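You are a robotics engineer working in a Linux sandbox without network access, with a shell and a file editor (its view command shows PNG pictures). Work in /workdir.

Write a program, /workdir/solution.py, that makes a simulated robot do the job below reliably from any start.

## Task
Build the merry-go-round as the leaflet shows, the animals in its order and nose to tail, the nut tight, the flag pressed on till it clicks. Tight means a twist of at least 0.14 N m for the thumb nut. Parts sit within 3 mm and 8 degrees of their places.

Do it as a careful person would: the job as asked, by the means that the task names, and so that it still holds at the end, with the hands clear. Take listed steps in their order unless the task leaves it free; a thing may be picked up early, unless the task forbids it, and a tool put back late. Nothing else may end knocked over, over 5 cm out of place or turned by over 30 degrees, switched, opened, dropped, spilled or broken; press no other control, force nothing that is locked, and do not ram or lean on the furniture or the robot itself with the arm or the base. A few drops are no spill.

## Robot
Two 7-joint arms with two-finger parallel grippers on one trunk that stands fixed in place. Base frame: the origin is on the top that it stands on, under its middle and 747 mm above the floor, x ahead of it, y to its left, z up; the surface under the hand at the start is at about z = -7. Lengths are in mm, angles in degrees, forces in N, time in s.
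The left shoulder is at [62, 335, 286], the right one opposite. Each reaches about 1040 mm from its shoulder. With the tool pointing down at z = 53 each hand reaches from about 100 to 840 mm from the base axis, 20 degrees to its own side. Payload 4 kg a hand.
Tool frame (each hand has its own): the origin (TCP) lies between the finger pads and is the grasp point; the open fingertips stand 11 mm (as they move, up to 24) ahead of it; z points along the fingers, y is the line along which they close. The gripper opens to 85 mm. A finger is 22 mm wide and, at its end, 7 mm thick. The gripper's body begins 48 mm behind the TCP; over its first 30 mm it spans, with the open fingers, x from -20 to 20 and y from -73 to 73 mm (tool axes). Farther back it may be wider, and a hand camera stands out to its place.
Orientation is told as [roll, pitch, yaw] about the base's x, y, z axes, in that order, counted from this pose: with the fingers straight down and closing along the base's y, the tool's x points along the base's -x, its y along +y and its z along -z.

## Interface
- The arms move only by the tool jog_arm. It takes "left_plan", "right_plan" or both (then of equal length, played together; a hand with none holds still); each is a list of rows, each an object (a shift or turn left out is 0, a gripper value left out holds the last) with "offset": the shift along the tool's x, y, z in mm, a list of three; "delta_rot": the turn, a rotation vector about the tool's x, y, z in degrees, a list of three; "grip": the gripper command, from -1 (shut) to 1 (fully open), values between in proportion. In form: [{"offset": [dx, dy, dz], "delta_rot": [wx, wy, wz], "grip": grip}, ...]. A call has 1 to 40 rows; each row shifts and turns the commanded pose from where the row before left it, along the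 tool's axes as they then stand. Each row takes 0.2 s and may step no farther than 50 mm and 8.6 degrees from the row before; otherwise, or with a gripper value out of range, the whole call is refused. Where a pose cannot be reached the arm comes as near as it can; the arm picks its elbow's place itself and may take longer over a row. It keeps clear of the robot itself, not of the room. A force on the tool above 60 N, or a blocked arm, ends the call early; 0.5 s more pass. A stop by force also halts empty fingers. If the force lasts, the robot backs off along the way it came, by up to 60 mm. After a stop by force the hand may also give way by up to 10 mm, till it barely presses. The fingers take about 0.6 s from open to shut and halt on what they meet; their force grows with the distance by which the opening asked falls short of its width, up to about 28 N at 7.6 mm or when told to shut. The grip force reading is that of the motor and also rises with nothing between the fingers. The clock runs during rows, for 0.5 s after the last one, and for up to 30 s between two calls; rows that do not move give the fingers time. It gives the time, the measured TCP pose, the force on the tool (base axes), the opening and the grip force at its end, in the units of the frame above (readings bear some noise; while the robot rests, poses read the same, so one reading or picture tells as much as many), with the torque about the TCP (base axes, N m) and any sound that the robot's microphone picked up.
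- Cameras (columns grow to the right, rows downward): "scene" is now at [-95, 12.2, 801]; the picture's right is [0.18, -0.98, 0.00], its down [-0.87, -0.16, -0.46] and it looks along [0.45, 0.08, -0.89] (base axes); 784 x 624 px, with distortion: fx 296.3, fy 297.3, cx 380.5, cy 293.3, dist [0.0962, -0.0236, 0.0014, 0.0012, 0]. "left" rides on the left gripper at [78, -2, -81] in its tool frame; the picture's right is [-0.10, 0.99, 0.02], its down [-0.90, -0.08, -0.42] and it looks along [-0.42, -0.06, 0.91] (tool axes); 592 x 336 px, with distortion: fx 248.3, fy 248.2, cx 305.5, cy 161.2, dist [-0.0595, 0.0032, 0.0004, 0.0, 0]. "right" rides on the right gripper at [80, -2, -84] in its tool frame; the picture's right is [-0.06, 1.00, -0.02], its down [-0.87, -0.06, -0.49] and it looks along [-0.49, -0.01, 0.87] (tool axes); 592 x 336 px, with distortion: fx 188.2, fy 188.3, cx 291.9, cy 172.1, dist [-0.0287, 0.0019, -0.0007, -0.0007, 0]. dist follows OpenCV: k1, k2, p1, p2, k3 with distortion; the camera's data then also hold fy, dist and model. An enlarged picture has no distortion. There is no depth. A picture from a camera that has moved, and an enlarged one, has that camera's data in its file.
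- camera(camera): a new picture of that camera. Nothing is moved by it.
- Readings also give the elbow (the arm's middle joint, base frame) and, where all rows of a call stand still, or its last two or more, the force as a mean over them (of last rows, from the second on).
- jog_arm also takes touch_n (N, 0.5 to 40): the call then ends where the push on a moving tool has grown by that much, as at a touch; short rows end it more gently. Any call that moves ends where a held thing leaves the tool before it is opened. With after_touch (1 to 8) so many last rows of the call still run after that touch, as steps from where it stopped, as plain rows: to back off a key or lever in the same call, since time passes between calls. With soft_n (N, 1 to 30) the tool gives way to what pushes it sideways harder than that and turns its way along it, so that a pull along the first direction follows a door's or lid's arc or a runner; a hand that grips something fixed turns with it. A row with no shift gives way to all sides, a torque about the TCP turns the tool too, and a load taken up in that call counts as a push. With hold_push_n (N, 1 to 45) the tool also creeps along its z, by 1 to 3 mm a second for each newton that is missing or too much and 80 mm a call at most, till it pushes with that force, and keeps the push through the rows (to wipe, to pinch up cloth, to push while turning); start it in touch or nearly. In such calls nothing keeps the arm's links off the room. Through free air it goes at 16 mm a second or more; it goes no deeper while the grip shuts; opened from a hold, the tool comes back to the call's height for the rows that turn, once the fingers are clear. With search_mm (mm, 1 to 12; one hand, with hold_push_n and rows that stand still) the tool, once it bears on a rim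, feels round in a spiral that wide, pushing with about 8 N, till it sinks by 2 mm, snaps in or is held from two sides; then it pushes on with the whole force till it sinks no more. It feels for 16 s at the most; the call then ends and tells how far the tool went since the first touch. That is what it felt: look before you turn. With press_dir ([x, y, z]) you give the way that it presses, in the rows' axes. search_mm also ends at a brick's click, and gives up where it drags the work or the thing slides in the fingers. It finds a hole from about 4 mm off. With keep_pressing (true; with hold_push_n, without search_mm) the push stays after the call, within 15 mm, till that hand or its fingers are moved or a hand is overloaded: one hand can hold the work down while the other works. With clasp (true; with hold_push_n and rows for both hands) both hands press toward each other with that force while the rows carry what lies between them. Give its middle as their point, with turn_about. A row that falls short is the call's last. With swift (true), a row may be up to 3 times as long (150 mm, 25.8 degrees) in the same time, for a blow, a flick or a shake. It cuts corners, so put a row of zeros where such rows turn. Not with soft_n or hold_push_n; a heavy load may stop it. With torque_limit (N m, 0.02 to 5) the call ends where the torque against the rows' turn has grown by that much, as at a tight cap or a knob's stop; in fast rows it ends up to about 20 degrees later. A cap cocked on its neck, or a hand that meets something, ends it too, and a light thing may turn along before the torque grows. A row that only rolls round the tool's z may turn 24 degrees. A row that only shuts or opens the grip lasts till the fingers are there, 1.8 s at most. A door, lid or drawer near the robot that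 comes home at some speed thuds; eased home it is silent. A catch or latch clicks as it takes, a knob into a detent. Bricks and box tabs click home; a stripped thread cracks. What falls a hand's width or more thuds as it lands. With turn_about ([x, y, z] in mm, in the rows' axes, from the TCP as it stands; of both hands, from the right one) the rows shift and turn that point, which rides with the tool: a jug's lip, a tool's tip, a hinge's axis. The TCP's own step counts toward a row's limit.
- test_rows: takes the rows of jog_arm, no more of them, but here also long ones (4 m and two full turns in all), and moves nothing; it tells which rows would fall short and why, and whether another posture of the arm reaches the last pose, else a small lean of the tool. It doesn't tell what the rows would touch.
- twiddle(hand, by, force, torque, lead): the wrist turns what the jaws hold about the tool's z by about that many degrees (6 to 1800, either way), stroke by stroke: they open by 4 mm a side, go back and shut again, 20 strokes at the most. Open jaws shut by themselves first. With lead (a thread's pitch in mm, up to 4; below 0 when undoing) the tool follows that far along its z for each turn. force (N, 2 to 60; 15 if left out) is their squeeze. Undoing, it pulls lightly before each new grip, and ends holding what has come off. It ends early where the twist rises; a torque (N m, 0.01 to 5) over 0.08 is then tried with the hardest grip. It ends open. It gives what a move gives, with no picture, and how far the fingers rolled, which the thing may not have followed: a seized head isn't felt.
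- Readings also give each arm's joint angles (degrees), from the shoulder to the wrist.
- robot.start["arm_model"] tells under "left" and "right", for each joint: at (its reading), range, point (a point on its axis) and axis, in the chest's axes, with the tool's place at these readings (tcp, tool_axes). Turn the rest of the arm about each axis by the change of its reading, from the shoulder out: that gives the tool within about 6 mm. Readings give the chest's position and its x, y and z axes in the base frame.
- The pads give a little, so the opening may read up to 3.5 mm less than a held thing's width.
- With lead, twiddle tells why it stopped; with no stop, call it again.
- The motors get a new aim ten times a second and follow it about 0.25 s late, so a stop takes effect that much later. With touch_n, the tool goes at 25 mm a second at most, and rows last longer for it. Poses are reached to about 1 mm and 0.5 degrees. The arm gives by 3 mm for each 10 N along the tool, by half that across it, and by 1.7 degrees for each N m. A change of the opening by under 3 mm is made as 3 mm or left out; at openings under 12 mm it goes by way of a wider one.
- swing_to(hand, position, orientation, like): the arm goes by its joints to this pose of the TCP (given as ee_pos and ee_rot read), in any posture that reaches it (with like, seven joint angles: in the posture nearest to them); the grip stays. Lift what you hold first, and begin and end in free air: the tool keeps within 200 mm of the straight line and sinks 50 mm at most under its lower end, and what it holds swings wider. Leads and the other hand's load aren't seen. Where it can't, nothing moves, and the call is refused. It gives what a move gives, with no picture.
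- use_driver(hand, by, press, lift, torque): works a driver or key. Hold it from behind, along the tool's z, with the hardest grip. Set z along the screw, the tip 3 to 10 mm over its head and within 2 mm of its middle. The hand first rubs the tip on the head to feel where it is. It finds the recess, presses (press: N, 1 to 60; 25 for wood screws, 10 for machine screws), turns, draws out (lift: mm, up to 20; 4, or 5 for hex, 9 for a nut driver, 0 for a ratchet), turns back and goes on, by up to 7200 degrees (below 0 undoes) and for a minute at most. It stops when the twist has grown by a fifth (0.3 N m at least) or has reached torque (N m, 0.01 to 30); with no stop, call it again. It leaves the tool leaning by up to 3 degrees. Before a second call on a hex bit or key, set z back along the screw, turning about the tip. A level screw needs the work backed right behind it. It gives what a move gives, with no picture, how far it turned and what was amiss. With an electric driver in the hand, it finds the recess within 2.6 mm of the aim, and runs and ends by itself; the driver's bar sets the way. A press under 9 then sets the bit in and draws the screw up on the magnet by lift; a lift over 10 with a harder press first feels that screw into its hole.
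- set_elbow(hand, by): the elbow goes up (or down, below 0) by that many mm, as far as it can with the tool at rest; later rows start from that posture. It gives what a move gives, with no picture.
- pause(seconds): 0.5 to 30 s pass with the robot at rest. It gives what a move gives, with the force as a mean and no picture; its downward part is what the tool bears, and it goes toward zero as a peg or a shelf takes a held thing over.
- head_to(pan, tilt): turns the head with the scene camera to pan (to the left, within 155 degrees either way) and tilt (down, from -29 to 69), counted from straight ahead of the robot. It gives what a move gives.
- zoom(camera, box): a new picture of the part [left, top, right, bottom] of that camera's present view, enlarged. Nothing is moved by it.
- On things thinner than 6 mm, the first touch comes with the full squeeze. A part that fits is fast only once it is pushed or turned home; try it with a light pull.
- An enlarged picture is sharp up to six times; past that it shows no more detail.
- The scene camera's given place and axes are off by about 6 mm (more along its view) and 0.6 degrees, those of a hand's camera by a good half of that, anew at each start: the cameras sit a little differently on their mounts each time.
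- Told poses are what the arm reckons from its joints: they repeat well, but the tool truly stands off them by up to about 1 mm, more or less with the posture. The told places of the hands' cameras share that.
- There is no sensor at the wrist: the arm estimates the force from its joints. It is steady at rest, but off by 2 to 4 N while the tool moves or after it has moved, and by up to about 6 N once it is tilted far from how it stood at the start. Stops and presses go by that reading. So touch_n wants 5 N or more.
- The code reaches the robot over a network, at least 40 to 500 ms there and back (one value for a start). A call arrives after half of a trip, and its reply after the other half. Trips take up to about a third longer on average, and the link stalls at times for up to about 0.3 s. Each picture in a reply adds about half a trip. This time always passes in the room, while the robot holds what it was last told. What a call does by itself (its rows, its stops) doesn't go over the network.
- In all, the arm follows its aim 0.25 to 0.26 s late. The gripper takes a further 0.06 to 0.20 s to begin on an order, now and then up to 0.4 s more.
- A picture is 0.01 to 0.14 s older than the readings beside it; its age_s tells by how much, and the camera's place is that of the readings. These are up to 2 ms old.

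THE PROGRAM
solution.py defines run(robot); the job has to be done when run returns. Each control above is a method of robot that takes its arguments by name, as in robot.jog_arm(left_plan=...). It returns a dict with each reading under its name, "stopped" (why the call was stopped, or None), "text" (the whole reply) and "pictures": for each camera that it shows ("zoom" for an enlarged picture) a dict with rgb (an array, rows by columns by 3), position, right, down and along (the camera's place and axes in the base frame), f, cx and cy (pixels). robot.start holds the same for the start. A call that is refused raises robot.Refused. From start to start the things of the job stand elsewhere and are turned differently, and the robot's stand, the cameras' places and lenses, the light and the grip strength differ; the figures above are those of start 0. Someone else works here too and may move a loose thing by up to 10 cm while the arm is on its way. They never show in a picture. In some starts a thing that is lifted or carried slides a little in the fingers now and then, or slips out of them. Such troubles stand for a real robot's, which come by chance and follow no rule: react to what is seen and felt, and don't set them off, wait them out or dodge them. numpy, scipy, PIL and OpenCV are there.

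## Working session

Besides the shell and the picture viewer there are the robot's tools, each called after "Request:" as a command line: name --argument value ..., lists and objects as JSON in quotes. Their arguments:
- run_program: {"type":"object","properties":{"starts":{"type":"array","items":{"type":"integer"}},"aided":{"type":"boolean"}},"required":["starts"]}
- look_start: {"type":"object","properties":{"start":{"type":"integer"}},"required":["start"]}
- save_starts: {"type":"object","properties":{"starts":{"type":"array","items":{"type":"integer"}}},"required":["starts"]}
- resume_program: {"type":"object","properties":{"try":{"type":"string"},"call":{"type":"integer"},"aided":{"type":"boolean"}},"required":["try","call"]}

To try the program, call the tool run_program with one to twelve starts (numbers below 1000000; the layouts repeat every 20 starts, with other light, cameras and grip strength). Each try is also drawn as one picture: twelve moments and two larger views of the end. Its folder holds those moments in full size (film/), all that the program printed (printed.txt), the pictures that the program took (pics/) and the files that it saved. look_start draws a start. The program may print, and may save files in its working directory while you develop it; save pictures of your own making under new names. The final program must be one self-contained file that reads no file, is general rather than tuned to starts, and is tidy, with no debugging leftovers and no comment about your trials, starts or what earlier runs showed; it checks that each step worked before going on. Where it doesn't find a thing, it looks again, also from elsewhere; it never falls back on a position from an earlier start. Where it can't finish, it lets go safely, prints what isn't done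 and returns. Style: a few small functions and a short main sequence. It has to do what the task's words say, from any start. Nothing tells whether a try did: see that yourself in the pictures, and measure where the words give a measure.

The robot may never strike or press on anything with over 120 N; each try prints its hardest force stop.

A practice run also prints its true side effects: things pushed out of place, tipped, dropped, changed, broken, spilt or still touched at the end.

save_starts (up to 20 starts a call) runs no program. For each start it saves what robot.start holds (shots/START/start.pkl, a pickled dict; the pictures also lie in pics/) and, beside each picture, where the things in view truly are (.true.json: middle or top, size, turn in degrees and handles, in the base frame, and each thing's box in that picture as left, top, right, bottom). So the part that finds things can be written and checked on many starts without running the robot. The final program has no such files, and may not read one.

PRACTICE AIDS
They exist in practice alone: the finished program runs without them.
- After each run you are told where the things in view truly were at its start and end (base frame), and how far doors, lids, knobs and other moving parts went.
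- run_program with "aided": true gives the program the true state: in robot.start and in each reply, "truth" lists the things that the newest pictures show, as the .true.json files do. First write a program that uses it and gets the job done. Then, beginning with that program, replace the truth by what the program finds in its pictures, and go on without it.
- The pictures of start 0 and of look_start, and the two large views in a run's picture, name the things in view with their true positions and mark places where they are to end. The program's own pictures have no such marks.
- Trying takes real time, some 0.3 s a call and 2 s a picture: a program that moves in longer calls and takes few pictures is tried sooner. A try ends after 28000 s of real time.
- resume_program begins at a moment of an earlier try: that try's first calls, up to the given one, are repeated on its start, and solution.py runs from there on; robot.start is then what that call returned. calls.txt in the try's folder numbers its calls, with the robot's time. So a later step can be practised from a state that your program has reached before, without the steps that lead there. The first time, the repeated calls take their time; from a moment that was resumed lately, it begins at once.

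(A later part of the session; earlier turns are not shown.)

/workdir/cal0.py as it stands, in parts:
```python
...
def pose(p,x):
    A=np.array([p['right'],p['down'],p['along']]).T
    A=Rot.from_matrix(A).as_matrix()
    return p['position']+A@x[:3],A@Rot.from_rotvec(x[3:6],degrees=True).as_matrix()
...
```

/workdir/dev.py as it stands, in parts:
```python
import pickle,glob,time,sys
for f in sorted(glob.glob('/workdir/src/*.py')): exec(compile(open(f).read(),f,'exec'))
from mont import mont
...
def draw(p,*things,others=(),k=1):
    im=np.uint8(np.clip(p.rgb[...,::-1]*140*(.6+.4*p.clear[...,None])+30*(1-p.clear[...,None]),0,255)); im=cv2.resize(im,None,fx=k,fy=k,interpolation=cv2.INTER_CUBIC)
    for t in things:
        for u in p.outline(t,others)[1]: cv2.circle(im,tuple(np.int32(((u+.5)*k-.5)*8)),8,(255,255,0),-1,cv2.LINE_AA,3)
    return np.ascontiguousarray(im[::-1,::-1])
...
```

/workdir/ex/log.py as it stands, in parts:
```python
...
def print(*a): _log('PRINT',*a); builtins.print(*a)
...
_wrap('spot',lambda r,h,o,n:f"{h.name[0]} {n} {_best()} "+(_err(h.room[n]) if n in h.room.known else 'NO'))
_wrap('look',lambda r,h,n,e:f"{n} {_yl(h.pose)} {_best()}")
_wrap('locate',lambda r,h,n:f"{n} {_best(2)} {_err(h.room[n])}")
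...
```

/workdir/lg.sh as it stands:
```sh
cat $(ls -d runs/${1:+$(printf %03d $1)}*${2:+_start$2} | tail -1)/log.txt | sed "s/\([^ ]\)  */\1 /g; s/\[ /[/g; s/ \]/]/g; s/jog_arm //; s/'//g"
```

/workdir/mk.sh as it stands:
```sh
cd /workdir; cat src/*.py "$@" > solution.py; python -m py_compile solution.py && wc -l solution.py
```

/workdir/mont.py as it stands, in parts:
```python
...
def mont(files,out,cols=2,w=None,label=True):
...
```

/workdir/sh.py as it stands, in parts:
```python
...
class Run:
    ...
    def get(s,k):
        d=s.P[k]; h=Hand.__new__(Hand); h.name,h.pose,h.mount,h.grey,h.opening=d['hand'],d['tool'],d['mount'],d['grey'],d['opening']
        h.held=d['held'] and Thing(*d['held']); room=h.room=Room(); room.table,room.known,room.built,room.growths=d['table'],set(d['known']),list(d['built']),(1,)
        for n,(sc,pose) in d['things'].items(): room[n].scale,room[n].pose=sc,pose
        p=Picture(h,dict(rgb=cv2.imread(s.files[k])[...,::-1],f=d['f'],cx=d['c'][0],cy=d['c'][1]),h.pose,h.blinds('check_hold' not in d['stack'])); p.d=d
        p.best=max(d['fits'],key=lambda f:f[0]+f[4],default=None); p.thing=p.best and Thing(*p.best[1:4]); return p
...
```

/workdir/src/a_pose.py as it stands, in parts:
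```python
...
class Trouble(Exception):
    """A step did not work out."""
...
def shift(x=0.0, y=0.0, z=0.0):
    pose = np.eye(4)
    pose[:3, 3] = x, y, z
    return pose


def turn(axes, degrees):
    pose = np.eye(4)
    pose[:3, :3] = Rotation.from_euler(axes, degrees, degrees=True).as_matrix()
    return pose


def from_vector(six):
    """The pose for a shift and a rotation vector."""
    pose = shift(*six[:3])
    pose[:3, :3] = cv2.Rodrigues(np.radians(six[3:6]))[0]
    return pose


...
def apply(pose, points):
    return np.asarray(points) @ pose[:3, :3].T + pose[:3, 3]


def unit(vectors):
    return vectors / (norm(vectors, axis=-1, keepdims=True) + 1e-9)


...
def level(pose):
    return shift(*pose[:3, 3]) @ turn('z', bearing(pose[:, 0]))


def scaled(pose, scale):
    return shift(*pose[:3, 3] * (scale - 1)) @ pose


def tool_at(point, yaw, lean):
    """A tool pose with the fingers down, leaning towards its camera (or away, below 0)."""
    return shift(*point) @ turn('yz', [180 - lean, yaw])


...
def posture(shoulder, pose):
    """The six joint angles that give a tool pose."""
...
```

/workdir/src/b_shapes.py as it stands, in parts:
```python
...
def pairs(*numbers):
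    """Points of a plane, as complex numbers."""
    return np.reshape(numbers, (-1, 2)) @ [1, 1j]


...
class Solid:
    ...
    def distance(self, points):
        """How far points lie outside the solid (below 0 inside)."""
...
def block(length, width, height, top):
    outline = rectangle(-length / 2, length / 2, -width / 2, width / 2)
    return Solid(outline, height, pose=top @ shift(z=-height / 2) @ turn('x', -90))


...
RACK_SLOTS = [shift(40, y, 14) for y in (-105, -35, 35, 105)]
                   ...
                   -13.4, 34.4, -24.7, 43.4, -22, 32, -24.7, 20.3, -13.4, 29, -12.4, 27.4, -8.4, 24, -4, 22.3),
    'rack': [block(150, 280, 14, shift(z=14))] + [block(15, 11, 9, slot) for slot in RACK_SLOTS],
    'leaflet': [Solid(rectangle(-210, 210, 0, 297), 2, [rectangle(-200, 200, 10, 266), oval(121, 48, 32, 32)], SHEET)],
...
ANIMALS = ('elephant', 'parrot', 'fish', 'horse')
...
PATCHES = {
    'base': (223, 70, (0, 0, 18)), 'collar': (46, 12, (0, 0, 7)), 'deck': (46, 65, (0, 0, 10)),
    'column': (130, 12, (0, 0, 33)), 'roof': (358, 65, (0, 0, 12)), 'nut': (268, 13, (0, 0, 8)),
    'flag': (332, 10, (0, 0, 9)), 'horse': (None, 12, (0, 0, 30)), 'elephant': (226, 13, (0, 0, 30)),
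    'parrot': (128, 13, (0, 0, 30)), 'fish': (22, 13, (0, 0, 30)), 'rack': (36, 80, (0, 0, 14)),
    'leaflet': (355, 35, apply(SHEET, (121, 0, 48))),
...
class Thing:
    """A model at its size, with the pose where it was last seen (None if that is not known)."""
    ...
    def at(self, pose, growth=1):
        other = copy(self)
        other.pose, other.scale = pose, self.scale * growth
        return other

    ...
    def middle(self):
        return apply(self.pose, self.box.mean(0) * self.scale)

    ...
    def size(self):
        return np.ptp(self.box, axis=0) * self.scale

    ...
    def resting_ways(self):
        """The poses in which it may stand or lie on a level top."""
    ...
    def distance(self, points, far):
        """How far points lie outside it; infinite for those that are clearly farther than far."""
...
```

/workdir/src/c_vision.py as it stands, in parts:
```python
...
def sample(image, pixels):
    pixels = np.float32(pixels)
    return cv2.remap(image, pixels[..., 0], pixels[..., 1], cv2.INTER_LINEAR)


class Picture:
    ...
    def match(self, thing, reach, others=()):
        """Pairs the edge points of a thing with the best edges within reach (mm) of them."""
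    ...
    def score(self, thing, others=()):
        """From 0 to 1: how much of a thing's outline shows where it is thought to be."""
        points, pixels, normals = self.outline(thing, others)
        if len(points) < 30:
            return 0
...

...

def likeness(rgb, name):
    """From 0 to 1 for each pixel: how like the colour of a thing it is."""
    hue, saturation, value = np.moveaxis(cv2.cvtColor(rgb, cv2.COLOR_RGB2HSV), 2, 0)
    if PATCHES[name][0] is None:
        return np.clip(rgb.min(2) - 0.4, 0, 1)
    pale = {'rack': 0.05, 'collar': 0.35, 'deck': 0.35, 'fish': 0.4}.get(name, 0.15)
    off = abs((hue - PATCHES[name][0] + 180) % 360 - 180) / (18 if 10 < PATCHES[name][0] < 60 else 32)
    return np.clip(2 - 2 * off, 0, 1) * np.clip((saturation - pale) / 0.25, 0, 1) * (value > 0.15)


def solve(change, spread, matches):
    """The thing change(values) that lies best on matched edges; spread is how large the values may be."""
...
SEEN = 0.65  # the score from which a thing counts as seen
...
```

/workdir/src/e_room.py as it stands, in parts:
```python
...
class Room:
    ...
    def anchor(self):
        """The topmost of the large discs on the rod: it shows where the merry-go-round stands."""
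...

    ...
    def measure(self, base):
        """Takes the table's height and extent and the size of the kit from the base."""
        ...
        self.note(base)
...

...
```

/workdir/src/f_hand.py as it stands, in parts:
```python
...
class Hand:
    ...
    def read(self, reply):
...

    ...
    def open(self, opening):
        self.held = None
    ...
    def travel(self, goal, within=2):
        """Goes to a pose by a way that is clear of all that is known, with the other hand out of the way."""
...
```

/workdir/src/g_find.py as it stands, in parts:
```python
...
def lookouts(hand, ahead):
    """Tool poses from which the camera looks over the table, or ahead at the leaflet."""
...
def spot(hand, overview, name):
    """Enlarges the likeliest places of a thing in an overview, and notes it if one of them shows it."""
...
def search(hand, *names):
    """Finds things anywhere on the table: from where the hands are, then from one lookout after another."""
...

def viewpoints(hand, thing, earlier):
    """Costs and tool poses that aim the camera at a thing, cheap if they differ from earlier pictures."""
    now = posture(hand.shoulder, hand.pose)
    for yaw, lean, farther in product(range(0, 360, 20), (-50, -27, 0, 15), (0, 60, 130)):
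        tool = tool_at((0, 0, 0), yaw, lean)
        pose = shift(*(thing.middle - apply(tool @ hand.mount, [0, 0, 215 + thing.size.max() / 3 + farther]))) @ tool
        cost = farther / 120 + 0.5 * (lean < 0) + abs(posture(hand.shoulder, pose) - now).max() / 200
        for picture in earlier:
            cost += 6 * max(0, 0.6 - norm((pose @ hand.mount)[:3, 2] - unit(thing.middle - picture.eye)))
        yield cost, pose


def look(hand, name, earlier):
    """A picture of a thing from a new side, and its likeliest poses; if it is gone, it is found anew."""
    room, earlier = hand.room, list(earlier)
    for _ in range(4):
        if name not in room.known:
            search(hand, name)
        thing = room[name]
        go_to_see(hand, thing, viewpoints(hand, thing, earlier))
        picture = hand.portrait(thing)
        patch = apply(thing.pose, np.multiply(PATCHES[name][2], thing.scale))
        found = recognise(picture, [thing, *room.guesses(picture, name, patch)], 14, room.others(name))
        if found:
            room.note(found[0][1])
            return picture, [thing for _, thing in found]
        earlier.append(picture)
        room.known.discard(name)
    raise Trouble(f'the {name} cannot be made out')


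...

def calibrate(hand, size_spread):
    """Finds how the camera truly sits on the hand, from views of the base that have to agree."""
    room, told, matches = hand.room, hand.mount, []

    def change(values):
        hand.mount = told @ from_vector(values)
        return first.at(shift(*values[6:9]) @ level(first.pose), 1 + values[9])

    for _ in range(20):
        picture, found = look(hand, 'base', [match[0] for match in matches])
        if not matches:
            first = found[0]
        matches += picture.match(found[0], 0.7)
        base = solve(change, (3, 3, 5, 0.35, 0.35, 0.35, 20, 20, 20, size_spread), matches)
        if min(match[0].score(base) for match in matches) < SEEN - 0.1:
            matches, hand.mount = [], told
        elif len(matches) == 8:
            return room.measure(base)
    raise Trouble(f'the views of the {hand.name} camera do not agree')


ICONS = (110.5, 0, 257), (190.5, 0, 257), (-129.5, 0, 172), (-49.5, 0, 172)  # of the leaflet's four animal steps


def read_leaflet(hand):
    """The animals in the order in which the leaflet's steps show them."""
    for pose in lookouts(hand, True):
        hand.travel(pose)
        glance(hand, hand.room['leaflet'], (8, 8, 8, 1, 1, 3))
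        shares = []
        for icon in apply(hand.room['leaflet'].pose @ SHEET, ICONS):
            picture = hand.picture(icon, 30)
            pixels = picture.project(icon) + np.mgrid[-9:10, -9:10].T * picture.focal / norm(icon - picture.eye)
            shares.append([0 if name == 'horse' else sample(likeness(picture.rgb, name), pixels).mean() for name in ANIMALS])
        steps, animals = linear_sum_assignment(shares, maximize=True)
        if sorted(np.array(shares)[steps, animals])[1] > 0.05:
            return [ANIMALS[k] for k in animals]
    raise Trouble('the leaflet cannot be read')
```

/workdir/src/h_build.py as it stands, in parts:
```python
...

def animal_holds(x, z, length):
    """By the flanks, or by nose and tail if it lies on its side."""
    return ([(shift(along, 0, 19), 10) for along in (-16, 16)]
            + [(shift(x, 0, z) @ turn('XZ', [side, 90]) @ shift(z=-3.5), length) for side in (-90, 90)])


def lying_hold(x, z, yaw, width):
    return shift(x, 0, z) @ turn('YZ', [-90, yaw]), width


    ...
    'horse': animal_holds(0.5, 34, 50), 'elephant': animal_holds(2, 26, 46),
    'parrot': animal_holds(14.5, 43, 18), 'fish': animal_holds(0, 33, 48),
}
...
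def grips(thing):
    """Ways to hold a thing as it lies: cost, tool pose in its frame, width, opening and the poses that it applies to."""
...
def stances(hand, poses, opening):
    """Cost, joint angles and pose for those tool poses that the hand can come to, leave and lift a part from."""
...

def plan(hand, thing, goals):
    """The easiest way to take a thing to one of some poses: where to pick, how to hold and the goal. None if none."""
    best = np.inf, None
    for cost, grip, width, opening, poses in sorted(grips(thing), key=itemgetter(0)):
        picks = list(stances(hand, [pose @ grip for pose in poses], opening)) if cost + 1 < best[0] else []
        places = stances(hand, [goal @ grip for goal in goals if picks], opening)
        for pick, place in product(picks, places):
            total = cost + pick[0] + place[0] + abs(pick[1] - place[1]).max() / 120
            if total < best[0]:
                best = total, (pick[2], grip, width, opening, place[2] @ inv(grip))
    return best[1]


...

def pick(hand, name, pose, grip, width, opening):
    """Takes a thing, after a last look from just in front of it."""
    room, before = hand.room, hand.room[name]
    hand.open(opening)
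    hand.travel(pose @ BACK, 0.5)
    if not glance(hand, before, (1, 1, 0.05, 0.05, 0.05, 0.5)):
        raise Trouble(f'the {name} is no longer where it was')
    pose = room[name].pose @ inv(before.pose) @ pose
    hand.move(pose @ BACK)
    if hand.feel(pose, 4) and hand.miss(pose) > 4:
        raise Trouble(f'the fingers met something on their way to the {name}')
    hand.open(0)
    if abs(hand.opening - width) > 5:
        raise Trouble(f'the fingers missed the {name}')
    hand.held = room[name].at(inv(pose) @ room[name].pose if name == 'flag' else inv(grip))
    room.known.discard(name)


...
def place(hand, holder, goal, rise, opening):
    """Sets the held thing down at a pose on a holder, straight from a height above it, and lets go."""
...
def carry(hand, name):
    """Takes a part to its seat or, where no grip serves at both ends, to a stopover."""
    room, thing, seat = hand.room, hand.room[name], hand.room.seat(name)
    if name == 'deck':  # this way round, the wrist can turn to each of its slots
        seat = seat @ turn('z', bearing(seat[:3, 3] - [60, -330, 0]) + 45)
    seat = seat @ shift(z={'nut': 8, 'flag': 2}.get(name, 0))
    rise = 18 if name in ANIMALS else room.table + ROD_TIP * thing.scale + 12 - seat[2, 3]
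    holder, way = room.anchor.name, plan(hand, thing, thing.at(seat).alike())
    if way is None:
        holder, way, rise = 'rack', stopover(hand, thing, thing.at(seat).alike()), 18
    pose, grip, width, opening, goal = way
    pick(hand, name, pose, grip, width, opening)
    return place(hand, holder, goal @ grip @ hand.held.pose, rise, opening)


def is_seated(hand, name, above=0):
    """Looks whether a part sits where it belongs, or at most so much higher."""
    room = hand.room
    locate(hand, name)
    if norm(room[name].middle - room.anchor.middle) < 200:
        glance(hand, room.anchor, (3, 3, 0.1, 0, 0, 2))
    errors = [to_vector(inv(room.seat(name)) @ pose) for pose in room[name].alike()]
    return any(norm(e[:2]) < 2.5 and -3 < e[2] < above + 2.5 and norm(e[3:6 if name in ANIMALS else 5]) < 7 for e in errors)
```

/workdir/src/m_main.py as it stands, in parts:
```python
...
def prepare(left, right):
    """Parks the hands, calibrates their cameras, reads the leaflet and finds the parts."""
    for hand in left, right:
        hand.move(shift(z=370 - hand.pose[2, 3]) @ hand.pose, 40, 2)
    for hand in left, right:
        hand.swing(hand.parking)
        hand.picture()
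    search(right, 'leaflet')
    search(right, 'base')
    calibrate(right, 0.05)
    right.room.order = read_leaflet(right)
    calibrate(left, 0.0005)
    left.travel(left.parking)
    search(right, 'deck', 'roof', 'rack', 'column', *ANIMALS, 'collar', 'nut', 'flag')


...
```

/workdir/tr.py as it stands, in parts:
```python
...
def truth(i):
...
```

Request:
run_program --starts '[4,12]' --aided true

```text
start 4: the program ran to its end; ended at 87 s after 49 calls; force stops 0; side effects: none; picture: runs/018_start4/film.png
truly, at the start (base frame, mm): merry-go-round base middle [284.0, 5.0, 85.0], turned -92.0 degrees; round deck middle [306.0, 183.0, 21.0], turned -23.0 degrees; cone roof middle [275.0, 370.0, 23.0], turned 40.0 degrees; wooden horse middle [390.0, -270.0, 37.0], turned -173.0 degrees; wooden elephant middle [401.0, -344.0, 34.0], turned 7.0 degrees; wooden parrot middle [371.0, -121.0, 36.0], turned 7.0 degrees; wooden fish middle [381.0, -196.0, 36.0], turned -173.0 degrees; brass collar middle [218.0, -226.0, 4.0], turned 136.0 degrees; wooden column middle [303.0, -190.0, 37.0], turned 160.0 degrees; thumb nut middle [289.0, -128.0, 21.0], turned -133.0 degrees; wooden flag middle [473.0, -186.0, 6.0], turned 94.0 degrees; leaflet middle [557.0, 23.0, 131.0], turned -80.0 degrees; plywood rack middle [343.0, -238.0, 6.0], turned -83.0 degrees; printed napkin middle [607.0, -384.0, 32.0], its own corners [[642.0, -358.0, 6.0], [628.0, -456.0, 12.0], [524.0, -341.0, 43.0], [595.0, -301.0, -1.0]], 18% lying open; plywood board middle [287.0, 271.0, 3.0], turned -84.0 degrees
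truly, at the end (base frame, mm): merry-go-round base middle [284.0, 5.0, 85.0], turned -92.0 degrees; round deck middle [306.0, 183.0, 21.0], turned -23.0 degrees; cone roof middle [275.0, 370.0, 23.0], turned 40.0 degrees; wooden horse middle [390.0, -270.0, 37.0], turned -173.0 degrees; wooden elephant middle [401.0, -344.0, 34.0], turned 7.0 degrees; wooden parrot middle [371.0, -121.0, 36.0], turned 7.0 degrees; wooden fish middle [381.0, -196.0, 36.0], turned -173.0 degrees; brass collar middle [218.0, -226.0, 4.0], turned 136.0 degrees; wooden column middle [303.0, -190.0, 37.0], turned 160.0 degrees; thumb nut middle [289.0, -128.0, 21.0], turned -133.0 degrees; wooden flag middle [473.0, -186.0, 6.0], turned 94.0 degrees; yellow t-shirt middle [532.0, 420.0, 34.0], its own corners (two of the hem, then the upper outer ends) [[611.0, 431.0, 4.0], [539.0, 417.0, 4.0], [475.0, 514.0, 4.0], [593.0, 348.0, 4.0]], the middle of its top edge [447.0, 436.0, 8.0], 20% lying open; plastic tub middle [534.0, 430.0, 41.0], turned -86.0 degrees; leaflet middle [557.0, 23.0, 131.0], turned -80.0 degrees; plywood board middle [287.0, 271.0, 3.0], turned -84.0 degrees; plywood rack middle [343.0, -238.0, 6.0], turned -83.0 degrees
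CRASH .room.order = read_leaflet(right)
                       ~~~~~~~~~~~~^^^^^^^
  File "solution.py", line 1116, in g
    try: r=f(*a,**k)
           ~^^^^^^^^
  File "solution.py", line 870, in read_leaflet
    raise Trouble('the leaflet cannot be read')
<run_path>.Trouble: the leaflet cannot be read

start 12: the program ran to its end; ended at 281 s after 169 calls; force stops 0; side effects: mgr collar is still touched; picture: runs/018_start12/film.png
truly, at the start (base frame, mm): merry-go-round base middle [280.0, 71.0, 81.0], turned -86.0 degrees; round deck middle [349.0, 458.0, 17.0], turned 91.0 degrees; cone roof middle [341.0, 264.0, 20.0], turned 111.0 degrees; wooden horse middle [392.0, -224.0, 33.0], turned -175.0 degrees; wooden elephant middle [387.0, -74.0, 30.0], turned -179.0 degrees; wooden parrot middle [396.0, -299.0, 32.0], turned 175.0 degrees; wooden fish middle [392.0, -149.0, 32.0], turned -179.0 degrees; brass collar middle [419.0, -119.0, 15.0], turned 6.0 degrees; wooden column middle [304.0, -134.0, 33.0], turned -131.0 degrees; thumb nut middle [366.0, -358.0, 2.0], turned -174.0 degrees; wooden flag middle [431.0, -67.0, 9.0], turned -99.0 degrees; leaflet middle [574.0, 78.0, 127.0], turned -89.0 degrees; printed napkin middle [606.0, -329.0, 27.0], its own corners [[643.0, -305.0, 2.0], [623.0, -402.0, 8.0], [525.0, -281.0, 39.0], [599.0, -245.0, -5.0]], 18% lying open; plywood board middle [361.0, 357.0, -1.0], turned -86.0 degrees; plywood rack middle [350.0, -187.0, 2.0], turned -89.0 degrees; yellow t-shirt middle [578.0, 478.0, 31.0], its own corners (two of the hem, then the upper outer ends) [[657.0, 485.0, 0.0], [585.0, 475.0, 0.0], [527.0, 576.0, 0.0], [634.0, 403.0, 0.0]], the middle of its top edge [494.0,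 500.0, 4.0], 20% lying open
truly, at the end (base frame, mm): merry-go-round base middle [331.0, 81.0, 81.0], turned -87.0 degrees; round deck middle [349.0, 458.0, 17.0], turned 91.0 degrees; cone roof middle [341.0, 264.0, 20.0], turned 111.0 degrees; wooden horse middle [392.0, -224.0, 33.0], turned -175.0 degrees; wooden elephant middle [387.0, -74.0, 30.0], turned -179.0 degrees; wooden parrot middle [396.0, -299.0, 32.0], turned 175.0 degrees; wooden fish middle [392.0, -149.0, 32.0], turned -179.0 degrees; brass collar middle [312.0, -89.0, 38.0], turned 124.0 degrees; wooden column middle [304.0, -134.0, 33.0], turned -131.0 degrees; thumb nut middle [366.0, -358.0, 2.0], turned -174.0 degrees; wooden flag middle [431.0, -67.0, 9.0], turned -99.0 degrees; plywood rack middle [350.0, -187.0, 2.0], turned -89.0 degrees; leaflet middle [574.0, 78.0, 127.0], turned -89.0 degrees; plywood board middle [361.0, 357.0, -1.0], turned -86.0 degrees; printed napkin middle [606.0, -329.0, 27.0], its own corners [[643.0, -305.0, 2.0], [623.0, -402.0, 8.0], [525.0, -281.0, 39.0], [599.0, -245.0, -5.0]], 18% lying open; yellow t-shirt middle [578.0, 478.0, 31.0], its own corners (two of the hem, then the upper outer ends) [[657.0, 485.0, 0.0], [585.0, 475.0, 0.0], [527.0, 576.0, 0.0], [634.0, 403.0, 0.0]], the middle of its top edge [494.0, 500.0, 4.0], 20% lying open
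the collar does not go home
```

```bash
cd /workdir && bash lg.sh 18 4 | head -20; bash lg.sh 18 12 | cut -c1-330; wc -l src/*
```

```text
11 #5 swing_to [position, orientation, like] [400.1 370.1 349.9] F [-0.2 0.2 -0.7] w 85.0 
19 #7 swing_to [position, orientation, like] [399.5 -370.2 350.3] F [-0.7 -0.3 0.8] w 85.0 
27 spot r leaflet p6 0.53 [539.2 17.9 132.6] y11 t1.3 err[-17.8 -5.1 1.6] y-80 t0
27 spot r base p9 0.00 NO
27 spot l base p11 0.89 [282. 7.2 82.3] y-1 t0.4 err[-2. 2.2 -2.7] y-92 t0
38 #21 set_elbow [by] [238.4 4.2 245.9] F [1.7 -0.8 -0.5] w 85.0 
38 look base (0, 0) p12 0.91
43 look base (-100, 0) p13 0.90
49 look base (160, 15) p14 0.92
53 look base (100, 15) p15 0.86
59 look base (-159, 16) p16 0.90
65 look base (-59, 15) p17 0.87
71 #34 set_elbow [by] [312.2 -21.9 249.4] F [1. 1.3 1.] w 85.0 
71 look base (-40, -27) p18 0.97
76 look base (40, 15) p19 0.88
76 calibrate right s=1.079 table -1.9 [284. 4.9 85.] y-0 t0.0 err[-0. -0.1 -0.] y-92 t0
79 glance leaflet True p20 0.91 d[-4.5 0.6 4.5] y10.4
84 glance leaflet True p25 0.90 d[-0.7 0.4 0.7] y10.4
84 read_leaflet TROUBLE the leaflet cannot be read
84 Traceback (most recent call last):
11 #5 swing_to [position, orientation, like] [400.2 370.1 350.2] F [0.6 -2.1 -0.8] w 85.2 
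19 #7 swing_to [position, orientation, like] [400. -370.2 350.2] F [0.4 -2.2 -1.2] w 85.2 
26 spot r leaflet p3 0.94 [556.9 79.3 132.5] y1 t0.3 err[-17.1 1.3 5.5] y-89 t0
26 spot r base p6 0.00 NO
26 spot l base p10 0.91 [277. 74.5 83.5] y0 t0.3 err[-3. 3.5 2.5] y-86 t0
33 #20 set_elbow [by] [240.6 79. 251.3] F [0.1 -0.1 -0.4] w 85.2 
33 look base (0, 0) p11 0.92
38 spot r base p14 0.91 [332. 81.9 78.6] y-0 t0.2 err[1. 0.9 -2.4] y-87 t0
42 look base (-80, 0) p15 0.92
46 spot r base p18 0.96 [319.8 101.7 94.1] y0 t0.1 err[-11.2 20.7 13.1] y-87 t0
53 #33 set_elbow [by] [336. 11.9 244.3] F [-2.2 -0.3 -0.2] w 85.2 
53 spot r base p21 0.92 [346.2 104. 81.7] y0 t0.2 err[15.2 23. 0.7] y-87 t0
56 look base (79, 15) p22 0.88
58 spot r base p25 0.88 [330.1 84. 81.8] y0 t0.5 err[-0.9 3. 0.8] y-87 t0
63 look base (160, 0) p26 0.93
67 look base (99, 15) p27 0.88
72 look base (-99, 0) p28 0.88
78 #50 set_elbow [by] [295.8 87.2 251.6] F [-1.6 -0.6 -1.1] w 85.2 
78 look base (0, 0) p29 0.91
80 look base (40, 15) p30 0.88
84 look base (-19, 15) p31 0.89
94 look base (159, 15) p32 0.92
98 look base (-139, 0) p33 0.92
98 calibrate right s=1.050 table -4.0 [331.1 81.2 80.5] y0 t0.0 err[0.1 0.2 -0.5] y-87 t0
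102 glance leaflet True p34 0.94 d[0.6 -1.8 -4.4] y1.1
102 read_leaflet [horse, elephant, parrot, fish]
114 look base (180, 0) p39 0.93
118 look base (-99, 15) p40 0.91
125 look base (59, 0) p41 0.92
128 look base (-20, 15) p42 0.87
133 look base (120, 15) p43 0.90
138 look base (-159, 15) p44 0.92
145 look base (59, 15) p45 0.89
157 look base (-80, 15) p46 0.89
157 calibrate left s=1.050 table -3.4 [331.5 81.2 81.1] y0 t0.0 err[0.5 0.2 0.1] y-87 t0
162 spot r deck p49 0.38 NO
162 spot r roof p50 0.91 [339.2 260. 17.1] y0 t0.7 err[-1.8 -4. -2.9] y111 t0
162 spot r rack p52 0.42 NO
162 spot r column p53 0.97 [301.6 -133.4 27.4] y1 t1.9 err[-2.4 0.6 -5.6] y-131 t0
162 spot r elephant p54 0.82 [387.1 -78.7 32.5] y-179 t0.3 err[0.1 -4.7 2.5] y-179 t0
162 spot r parrot p55 0.87 [394.1 -298.4 28.7] y174 t1.3 err[-1.9 0.6 -3.3] y175 t0
162 spot r fish p56 0.85 [390.7 -151.7 32.9] y-179 t0.4 err[-1.3 -2.7 0.9] y-179 t0
162 spot r horse p58 0.85 [390.6 -224.4 30.9] y-175 t0.9 err[-1.4 -0.4 -2.1] y-175 t0
162 spot r collar p59 0.87 [417.9 -121.8 15.] y-0 t0.7 err[-1.1 -2.8 -0.] y6 t0
162 spot r nut p60 0.89 [366. -357. 4.2] y0 t0.4 err[0. 1. 2.2] y-174 t0
162 spot r flag p64 0.32 [429.4 -71.4 10.] y-99 t75.3 err[-1.6 -4.4 1.] y-99 t74
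162 spot l deck p67 0.97 [349.5 455.9 19.3] y91 t0.1 err[0.5 -2.1 2.3] y91 t0
162 spot l rack p71 0.46 [354.8 -182.2 2.7] y3 t2.1 err[4.8 4.8 0.7] y-89 t0
178 look collar (-120, 0) p72 0.95
185 #114 set_elbow [by] [452.2 -156.1 133.3] F [0.3 1.6 -0.8] w 85.2 
185 look collar (140, 15) p73 0.98
185 locate collar p73 0.97 [419.5 -119.3 14.7] y6 t0.1 err[0.5 -0.3 -0.3] y6 t0
185 is_seated collar False [88.1 -200.5 -8.1 -0.1 -0.1 0.6]
225 glance collar True p74 0.97 d[0.4 0.8 -0.] y5.7
230 #125 [touch_n] [418.5 -120.2 37.9] F [0.1 -1.1 1.4] w 33.6 
231 pick collar (-119, -22) w27.6 [-6.6 0. 21.7]
240 #129 set_elbow [by] [426.1 -89.7 126.] F [0.1 -0.9 -0.5] w 27.6 
240 glance rack True p75 0.66 d[-2.8 -3.2 0.] y2.4
245 check_hold p76 0.92 [-8.2 -0. 25.5] [312.3 -92.9 29.1] y-1 t0.7 err[-0.7 0.1 -3.9] y124 t1
248 check_hold p77 0.91 [-8.3 -0.1 25.6] [311.8 -92.7 32.9] y-0 t0.5 err[-1.2 0.3 -4.1] y125 t0
250 #140 [touch_n] [313.4 -92.6 38.1] F [-1.4 -0.7 0.5] w 27.6 
250 lower False -3.7 (0, -22)
255 glance rack True p78 0.67 d[-1.1 1.2 0.] y2.3
259 check_hold p79 0.92 [-8.3 -0. 25.6] [310.1 -91.6 32.6] y-1 t0.1 err[-0.9 0.4 -4.4] y124 t0
262 check_hold p80 0.92 [-8.3 -0. 25.7] [311. -91.5 33.1] y-0 t0.4 err[0. -0.5 -3.9] y125 t0
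265 #154 [touch_n] [312.6 -91.6 38.] F [0.8 0.9 0.5] w 27.6 
265 lower False -4.0 (0, -22)
269 glance rack True p81 0.60 d[-0.9 1.5 -0.] y0.9
274 check_hold p82 0.92 [-8.3 -0. 25.6] [311.3 -89.2 32.8] y-2 t0.2 err[-1.7 -0.2 -4.2] y123 t0
277 check_hold p83 0.92 [-8.3 -0. 25.6] [312. -88.6 33.5] y-2 t0.2 err[-1. 0.4 -4.5] y124 t0
280 #168 [touch_n] [313.3 -88.9 38.] F [-1.6 0.5 -0.1] w 27.6 
280 lower False -4.4 (-1, -22)
281 place TROUBLE the collar does not go home
281 PRINT the collar does not go home
281 END cpu 192 pics 84 calls 169
  103 src/a_pose.py
  213 src/b_shapes.py
  138 src/c_vision.py
   87 src/e_room.py
  174 src/f_hand.py
  155 src/g_find.py
  176 src/h_build.py
   39 src/m_main.py
 1085 total
```

```bash
cd /workdir && python sh.py 3 18:12 76 4 5 49 51 70 75 61 74 18:4 21 22 23
```

```text
(no output)
```

View /workdir/v/a.png

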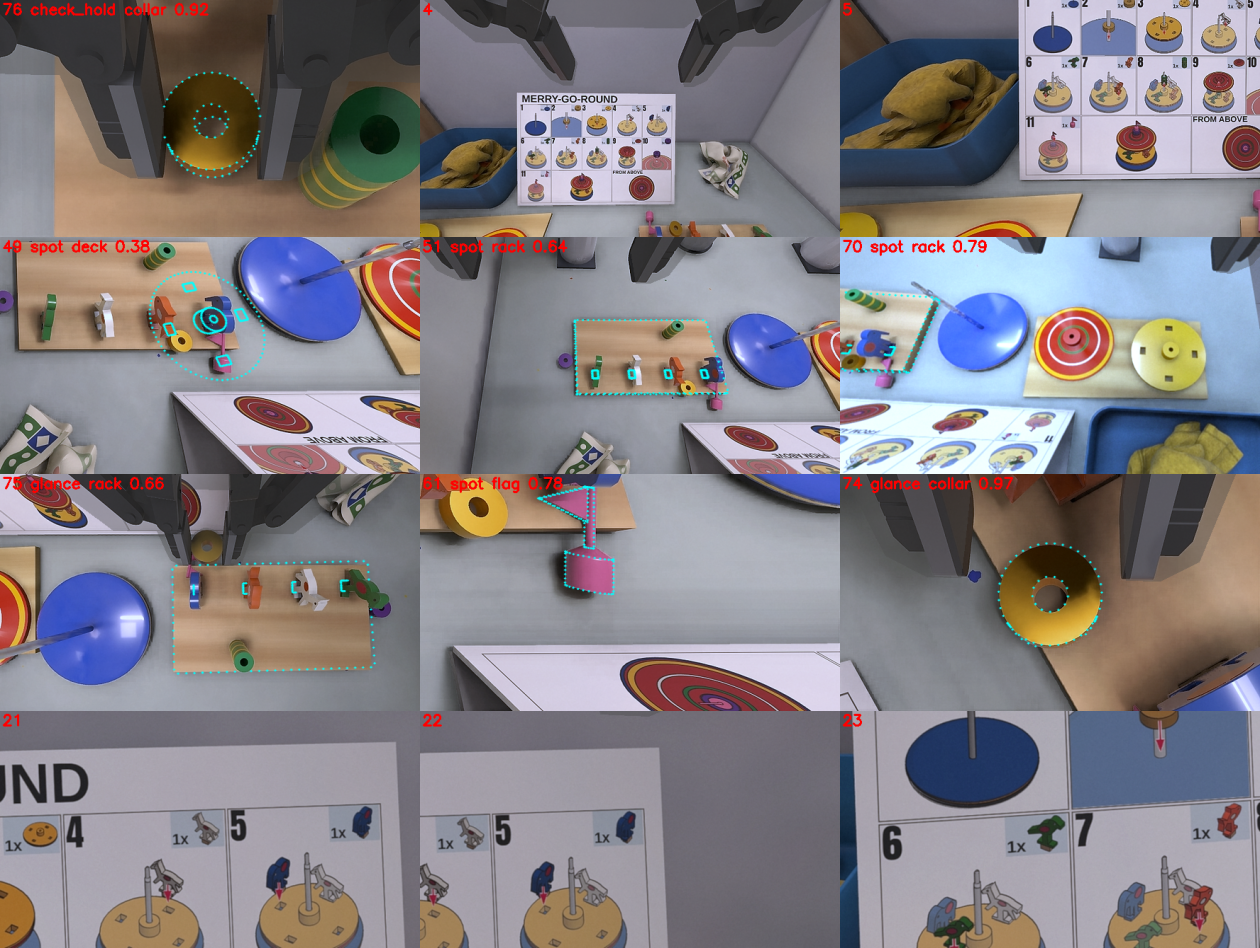

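```bash
cd /workdir && cat > t14.py <<'E'
from sh import *
from tr import truth
r=Run(18,12); p=r.get(76); h=p.hand; t=h.held.at(h.pose@h.held.pose); print(t.middle,p.d['truth']['collar'],p.score(t))
mont([draw(p,t,k=2)[100:600,350:850],draw(p,k=2)[100:600,350:850]],'v/a.png',2,500)
A=[]
for i in range(20):
    T={k.split()[-1]:v for k,v in truth(i).items()}; s=T['rack']['size'][0]/280; P=shift(*T['rack']['centre'])@turn('z',T['rack']['yaw']+90)
    a=sorted([list(apply(inv(P),T[n]['centre']-apply(turn('z',T[n]['yaw']),Thing(n).box.mean(0)*s))/s) for n in ANIMALS if n in T],key=lambda v:v[1])
    if len(a)==4: A.append(a)
    print(round(s,3),round(T['base']['size'][0]/156,3),round(T['deck']['size'][0]/144,3),end=' | ')
print(np.mean(A,0),np.std(A,0))
E
python t14.py
```

```text
[312.16 -92.79  33.15] {'name': 'brass collar', 'centre': [313.0, -93.0, 33.0], 'size': [28.0, 28.0, 11.0], 'yaw': 124.0, 'tilt': 1, 'foot_top_z': [27.0, 38.0]} 0.49329490561676825
0.961 0.962 0.958 | 0.95 0.949 0.951 | 0.964 0.962 0.965 | 0.921 0.923 0.924 | 1.071 1.071 1.069 | 0.964 0.968 0.965 | 0.957 0.955 0.958 | 0.961 0.962 0.958 | 1.039 1.038 1.035 | 1.029 1.032 1.028 | 1.004 1.006 1.007 | 0.943 0.942 0.944 | 1.071 1.071 1.069 | 0.932 0.936 0.931 | 0.95 0.949 0.951 | 0.964 0.962 0.965 | 0.971 0.968 0.972 | 1.082 1.083 1.083 | 0.971 0.974 0.972 | 0.936 0.936 0.938 | [[  40.03 -105.07    7.17]
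 [  40.14  -34.91    7.32]
 [  39.79   34.87    7.39]
 [  39.92  104.98    7.  ]] [[0.81 0.4  0.37]
 [0.66 0.34 0.36]
 [0.51 0.38 0.55]
 [0.59 0.35 0.38]]
```

View /workdir/v/a.png

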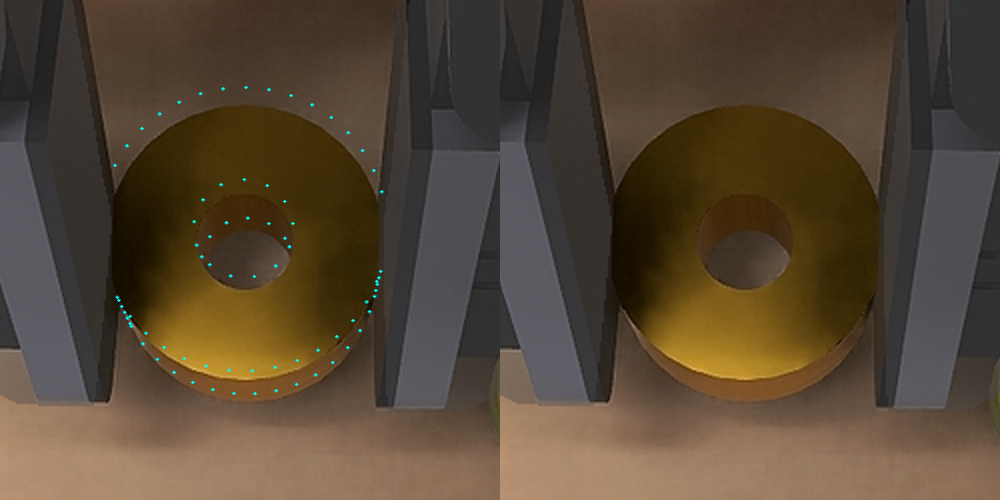

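```bash
cd /workdir && cat > ed.py <<'E'
def sub(f,*pairs):
    p=[x for x in __import__('glob').glob('/workdir/src/*.py')+__import__('glob').glob('/workdir/ex/*.py') if f in x.split('/')[-1]]; assert len(p)==1,p; p=p[0]; s=open(p).read()
    for a,b in zip(pairs[::2],pairs[1::2]):
        if isinstance(a,tuple):
            i=s.index(a[0]); j=s.index(a[1],i) if a[1] else len(s); s=s[:i]+b+s[j:]
        else:
            assert a in s,a; s=s.replace(a,b)
    open(p,'w').write(s)
E
python - <<'E'
from ed import sub
sub('shapes',"[block(150, 280, 14, shift(z=14))] + [block(15, 11, 9, slot) for slot in RACK_SLOTS]","[block(150, 280, 14, shift(z=14))]")
sub('find',("def viewpoints","def look("),'''def viewpoints(hand, thing, earlier, aside):
    """Costs and tool poses that aim the camera at a thing, or aside of it; cheap if unlike earlier pictures."""
    now = posture(hand.shoulder, hand.pose)
    for yaw, lean, farther in product(range(0, 360, 20), (-50, -27, 0, 15), (0, 60, 130)):
        tool = tool_at((0, 0, 0), yaw, lean)
        eye, sight = (tool @ hand.mount)[:3, 3], (tool @ hand.mount)[:3, :3] @ unit([aside, 0, 1])
        pose = shift(*(thing.middle - sight * (215 + thing.size.max() / 3 + farther) - eye)) @ tool
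        alike = sum(max(0, 0.6 - norm(sight - unit(thing.middle - picture.eye))) for picture in earlier)
        yield 6 * alike + farther / 120 + 0.5 * (lean < 0) + abs(posture(hand.shoulder, pose) - now).max() / 200, pose


''',"def look(hand, name, earlier):","def look(hand, name, earlier, aside=0):","viewpoints(hand, thing, earlier))","viewpoints(hand, thing, earlier, aside))",
("def calibrate","ICONS ="),'''def calibrate(hand, size_spread):
    """Finds how the camera truly sits on the hand, from views of the base that have to agree."""
    room, told, matches = hand.room, hand.mount, []

    def change(values):
        hand.mount = told @ from_vector(values)
        return room['base'].at(shift(*values[6:9]) @ level(room['base'].pose), 1 + values[9])

    for count in range(24):
        before = room['base']
        picture, _ = look(hand, 'base', [match[0] for match in matches], 0.6 * (-1) ** count)
        if norm((room['base'].middle - before.middle)[:2]) > 20:
            matches = []
        matches += picture.match(room['base'], 0.7)
        if len(matches) == 8:
            base = solve(change, (3, 3, 5, 0.35, 0.35, 0.35, 20, 20, 20, size_spread), matches)
            if min(match[0].score(base) for match in matches) > SEEN - 0.1:
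                return room.measure(base)
            matches, hand.mount = matches[4:], told
    raise Trouble(f'the views of the {hand.name} camera do not agree')


''',
"shares.append([0 if name == 'horse' else sample(likeness(picture.rgb, name), pixels).mean() for name in ANIMALS])","shares.append([0 if name == 'horse' else likeness(sample(picture.rgb, pixels), name, 45).mean() for name in ANIMALS])")
sub('vision',"def likeness(rgb, name):","def likeness(rgb, name, leeway=18):","/ (18 if 10 < PATCHES[name][0] < 60 else 32)","/ (leeway if 10 < PATCHES[name][0] < 60 else 32)")
sub('build',("def plan(","def pick("),'''def takes(hand, thing):
    """The grips by which the hand can take a thing, easiest first, each with its stances."""
    options = [(cost, grip, width, opening, list(stances(hand, [pose @ grip for pose in poses], opening)))
               for cost, grip, width, opening, poses in grips(thing)]
    return sorted((option for option in options if option[-1]), key=itemgetter(0))


def plan(hand, options, goals):
    """The easiest of some takes that brings the thing to a goal: (pose to pick at, grip, width, opening), goal."""
    best = np.inf, None
    for cost, grip, width, opening, picks in options:
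        places = stances(hand, [goal @ grip for goal in goals if cost + 1 < best[0]], opening)
        for start, end in product(picks, places):
            total = cost + start[0] + end[0] + abs(start[1] - end[1]).max() / 120
            if total < best[0]:
                best = total, ((start[2], grip, width, opening), end[2] @ inv(grip))
    return best[1]


def stopover(hand, thing, options, seats):
    """A plan that puts a thing on the rack, in a slot if it can, so that another grip takes it on from there."""
    room, scale = hand.room, thing.scale

    def free(poses, gap):
        spots = [thing.at(level(room['rack'].pose) @ pose) for pose in poses]
        others = room.others(thing.name, 'rack')
        return [spot.pose for spot in spots if all(other.distance(spot.points, 30).min() > gap for other in others)]

    way = thing.at(max(thing.resting_ways(), key=lambda way: way[2, :3] @ thing.pose[2, :3]))
    tops = free([scaled(shift(x, y, 14), scale) @ turn('z', yaw) @ shift(*-way.middle[:2]) @ way.alike()[0]
                 for x, y, yaw in product((-5, -35), range(90, -91, -45), range(0, 360, 30))], 22)
    slots = free([scaled(slot, scale) @ turn('z', yaw) for slot, yaw in product(RACK_SLOTS, (0, 180))
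                  if thing.name in ANIMALS], 5)
    for stops, onward in (slots, seats), (tops, seats + slots):
        for stop in stops:
            first = plan(hand, options, [stop])
            if first and plan(hand, takes(hand, thing.at(stop)), onward):
                return first
    raise Trouble(f'the {thing.name} cannot be taken as it lies')


''',("    holder, way = room.anchor","def is_seated"),'''    options, seats = takes(hand, thing), thing.at(seat).alike()
    holder, way = room.anchor.name, plan(hand, options, seats)
    if way is None:
        holder, way, rise = 'rack', stopover(hand, thing, options, seats), 18
    (pose, grip, width, opening), goal = way
    pick(hand, name, pose, grip, width, opening)
    return place(hand, holder, goal @ grip @ hand.held.pose, rise, opening)


''',("def animal_holds","def lying_hold"),'''def animal_holds(x, z, length):
    """By the flanks, or by nose and tail if it lies on its side."""
    return ([(shift(x, 0, 8) @ turn('z', 90), length)]
            + [(shift(x, 0, z) @ turn('XZ', [side, 90]) @ shift(z=-3.5), length) for side in (-90, 90)])


''',"animal_holds(14.5, 43, 18)","animal_holds(-0.8, 27, 49)")
sub('main',"    search(right, 'base')","    right.travel(lookouts(right, False)[2])\n    search(right, 'base')")
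E
bash mk.sh ex/log.py
```

```text
1160 solution.py
```

Request:
run_program --starts '[4]' --aided true

```text
start 4: the program ran to its end; ended at 47 s after 21 calls; force stops 0; side effects: none; picture: runs/019_start4/film.png
truly, at the start (base frame, mm): merry-go-round base middle [284.0, 5.0, 85.0], turned -92.0 degrees; round deck middle [306.0, 183.0, 21.0], turned -23.0 degrees; cone roof middle [275.0, 370.0, 23.0], turned 40.0 degrees; wooden horse middle [390.0, -270.0, 37.0], turned -173.0 degrees; wooden elephant middle [401.0, -344.0, 34.0], turned 7.0 degrees; wooden parrot middle [371.0, -121.0, 36.0], turned 7.0 degrees; wooden fish middle [381.0, -196.0, 36.0], turned -173.0 degrees; brass collar middle [218.0, -226.0, 4.0], turned 136.0 degrees; wooden column middle [303.0, -190.0, 37.0], turned 160.0 degrees; thumb nut middle [289.0, -128.0, 21.0], turned -133.0 degrees; wooden flag middle [473.0, -186.0, 6.0], turned 94.0 degrees; leaflet middle [557.0, 23.0, 131.0], turned -80.0 degrees; plywood rack middle [343.0, -238.0, 6.0], turned -83.0 degrees; printed napkin middle [607.0, -384.0, 32.0], its own corners [[642.0, -358.0, 6.0], [628.0, -456.0, 12.0], [524.0, -341.0, 43.0], [595.0, -301.0, -1.0]], 18% lying open; plywood board middle [287.0, 271.0, 3.0], turned -84.0 degrees
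truly, at the end (base frame, mm): merry-go-round base middle [284.0, 5.0, 85.0], turned -92.0 degrees; round deck middle [306.0, 183.0, 21.0], turned -23.0 degrees; cone roof middle [275.0, 370.0, 23.0], turned 40.0 degrees; wooden horse middle [390.0, -270.0, 37.0], turned -173.0 degrees; wooden elephant middle [401.0, -344.0, 34.0], turned 7.0 degrees; wooden parrot middle [371.0, -121.0, 36.0], turned 7.0 degrees; wooden fish middle [381.0, -196.0, 36.0], turned -173.0 degrees; brass collar middle [218.0, -226.0, 4.0], turned 136.0 degrees; wooden column middle [303.0, -190.0, 37.0], turned 160.0 degrees; thumb nut middle [289.0, -128.0, 21.0], turned -133.0 degrees; wooden flag middle [473.0, -186.0, 6.0], turned 94.0 degrees; leaflet middle [557.0, 23.0, 131.0], turned -80.0 degrees; plywood board middle [287.0, 271.0, 3.0], turned -84.0 degrees; plywood rack middle [343.0, -238.0, 6.0], turned -83.0 degrees; yellow t-shirt middle [532.0, 420.0, 34.0], its own corners (two of the hem, then the upper outer ends) [[611.0, 431.0, 4.0], [539.0, 417.0, 4.0], [475.0, 514.0, 4.0], [593.0, 348.0, 4.0]], the middle of its top edge [447.0, 436.0, 8.0], 20% lying open; plastic tub middle [534.0, 430.0, 41.0], turned -86.0 degrees
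CRASH , 0.6 * (-1) ** count)
                 ~~~~^^^^^^^^^^^^^^^^^^^^^^^^^^^^^^^^^^^^^^^^^^^^^^^^^^^^^^^^^^^^^^^^^^^^
  File "solution.py", line 1128, in g
    if after: _log(name,after(r,*a,**k))
                        ~~~~~^^^^^^^^^^
TypeError: <lambda>() takes 4 positional arguments but 5 were given
```

```bash
cd /workdir && bash lg.sh 19 4 | grep -v "look \|set_elbow\|swing_to" | cut -c1-300
```

```text
28 spot r leaflet p6 0.55 [545.9 31.3 135.6] y4 t3.0 err[-11.1 8.3 4.6] y-80 t0
42 spot r base p8 0.96 [280.2 4.7 84.7] y0 t0.3 err[-3.8 -0.3 -0.3] y-92 t0
46 Traceback (most recent call last):
  File "solution.py", line 1158, in run
    try: _run(_Rob(robot))
         ~~~~^^^^^^^^^^^^^
  File "solution.py", line 1080, in run
    prepare(left, right)
    ~~~~~~~^^^^^^^^^^^^^
  File "solution.py", line 1069, in prepare
    calibrate(right, 0.05)
    ~~~~~~~~~^^^^^^^^^^^^^
  File "solution.py", line 1125, in g
    try: r=f(*a,**k)
           ~^^^^^^^^
  File "solution.py", line 842, in calibrate
    picture, _ = look(hand, base, [match[0] for match in matches], 0.6 * (-1) ** count)
                 ~~~~^^^^^^^^^^^^^^^^^^^^^^^^^^^^^^^^^^^^^^^^^^^^^^^^^^^^^^^^^^^^^^^^^^^^
  File "solution.py", line 1128, in g
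    if after: _log(name,after(r,*a,**k))
                        ~~~~~^^^^^^^^^^
TypeError: <lambda>() takes 4 positional arguments but 5 were given

46 END cpu 1 pics 10 calls 21
```

```bash
cd /workdir && sed -i "s/lambda r,h,n,e:/lambda r,h,n,*e:/" ex/log.py && bash mk.sh ex/log.py
```

```text
1160 solution.py
```

Request:
run_program --starts '[4]' --aided true

```text
start 4: the program ran to its end; ended at 823 s after 458 calls; force stops 0; side effects: none; picture: runs/020_start4/film.png
truly, at the start (base frame, mm): merry-go-round base middle [284.0, 5.0, 85.0], turned -92.0 degrees; round deck middle [306.0, 183.0, 21.0], turned -23.0 degrees; cone roof middle [275.0, 370.0, 23.0], turned 40.0 degrees; wooden horse middle [390.0, -270.0, 37.0], turned -173.0 degrees; wooden elephant middle [401.0, -344.0, 34.0], turned 7.0 degrees; wooden parrot middle [371.0, -121.0, 36.0], turned 7.0 degrees; wooden fish middle [381.0, -196.0, 36.0], turned -173.0 degrees; brass collar middle [218.0, -226.0, 4.0], turned 136.0 degrees; wooden column middle [303.0, -190.0, 37.0], turned 160.0 degrees; thumb nut middle [289.0, -128.0, 21.0], turned -133.0 degrees; wooden flag middle [473.0, -186.0, 6.0], turned 94.0 degrees; leaflet middle [557.0, 23.0, 131.0], turned -80.0 degrees; plywood rack middle [343.0, -238.0, 6.0], turned -83.0 degrees; printed napkin middle [607.0, -384.0, 32.0], its own corners [[642.0, -358.0, 6.0], [628.0, -456.0, 12.0], [524.0, -341.0, 43.0], [595.0, -301.0, -1.0]], 18% lying open; plywood board middle [287.0, 271.0, 3.0], turned -84.0 degrees
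truly, at the end (base frame, mm): merry-go-round base middle [284.0, 5.0, 85.0], turned -92.0 degrees; round deck middle [284.0, 4.0, 46.0], turned 5.0 degrees; cone roof middle [275.0, 370.0, 23.0], turned 40.0 degrees; wooden horse middle [301.0, 60.0, 67.0], turned -174.0 degrees; wooden elephant middle [394.0, -345.0, 34.0], turned 6.0 degrees; wooden parrot middle [368.0, -122.0, 36.0], turned 6.0 degrees; wooden fish middle [378.0, -197.0, 36.0], turned -174.0 degrees; brass collar middle [283.0, 5.0, 26.0], turned 173.0 degrees; wooden column middle [300.0, -190.0, 37.0], turned 159.0 degrees; thumb nut middle [287.0, -127.0, 21.0], turned -135.0 degrees; wooden flag middle [473.0, -186.0, 6.0], turned 94.0 degrees; plywood board middle [287.0, 271.0, 3.0], turned -84.0 degrees; leaflet middle [557.0, 23.0, 131.0], turned -80.0 degrees; yellow t-shirt middle [532.0, 420.0, 34.0], its own corners (two of the hem, then the upper outer ends) [[611.0, 431.0, 4.0], [539.0, 417.0, 4.0], [475.0, 514.0, 4.0], [593.0, 348.0, 4.0]], the middle of its top edge [447.0, 436.0, 8.0], 20% lying open; plastic tub middle [534.0, 430.0, 41.0], turned -86.0 degrees; plywood rack middle [338.0, -238.0, 6.0], turned -84.0 degrees
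the horse cannot be made out
the horse cannot be made out
the horse cannot be made out
```

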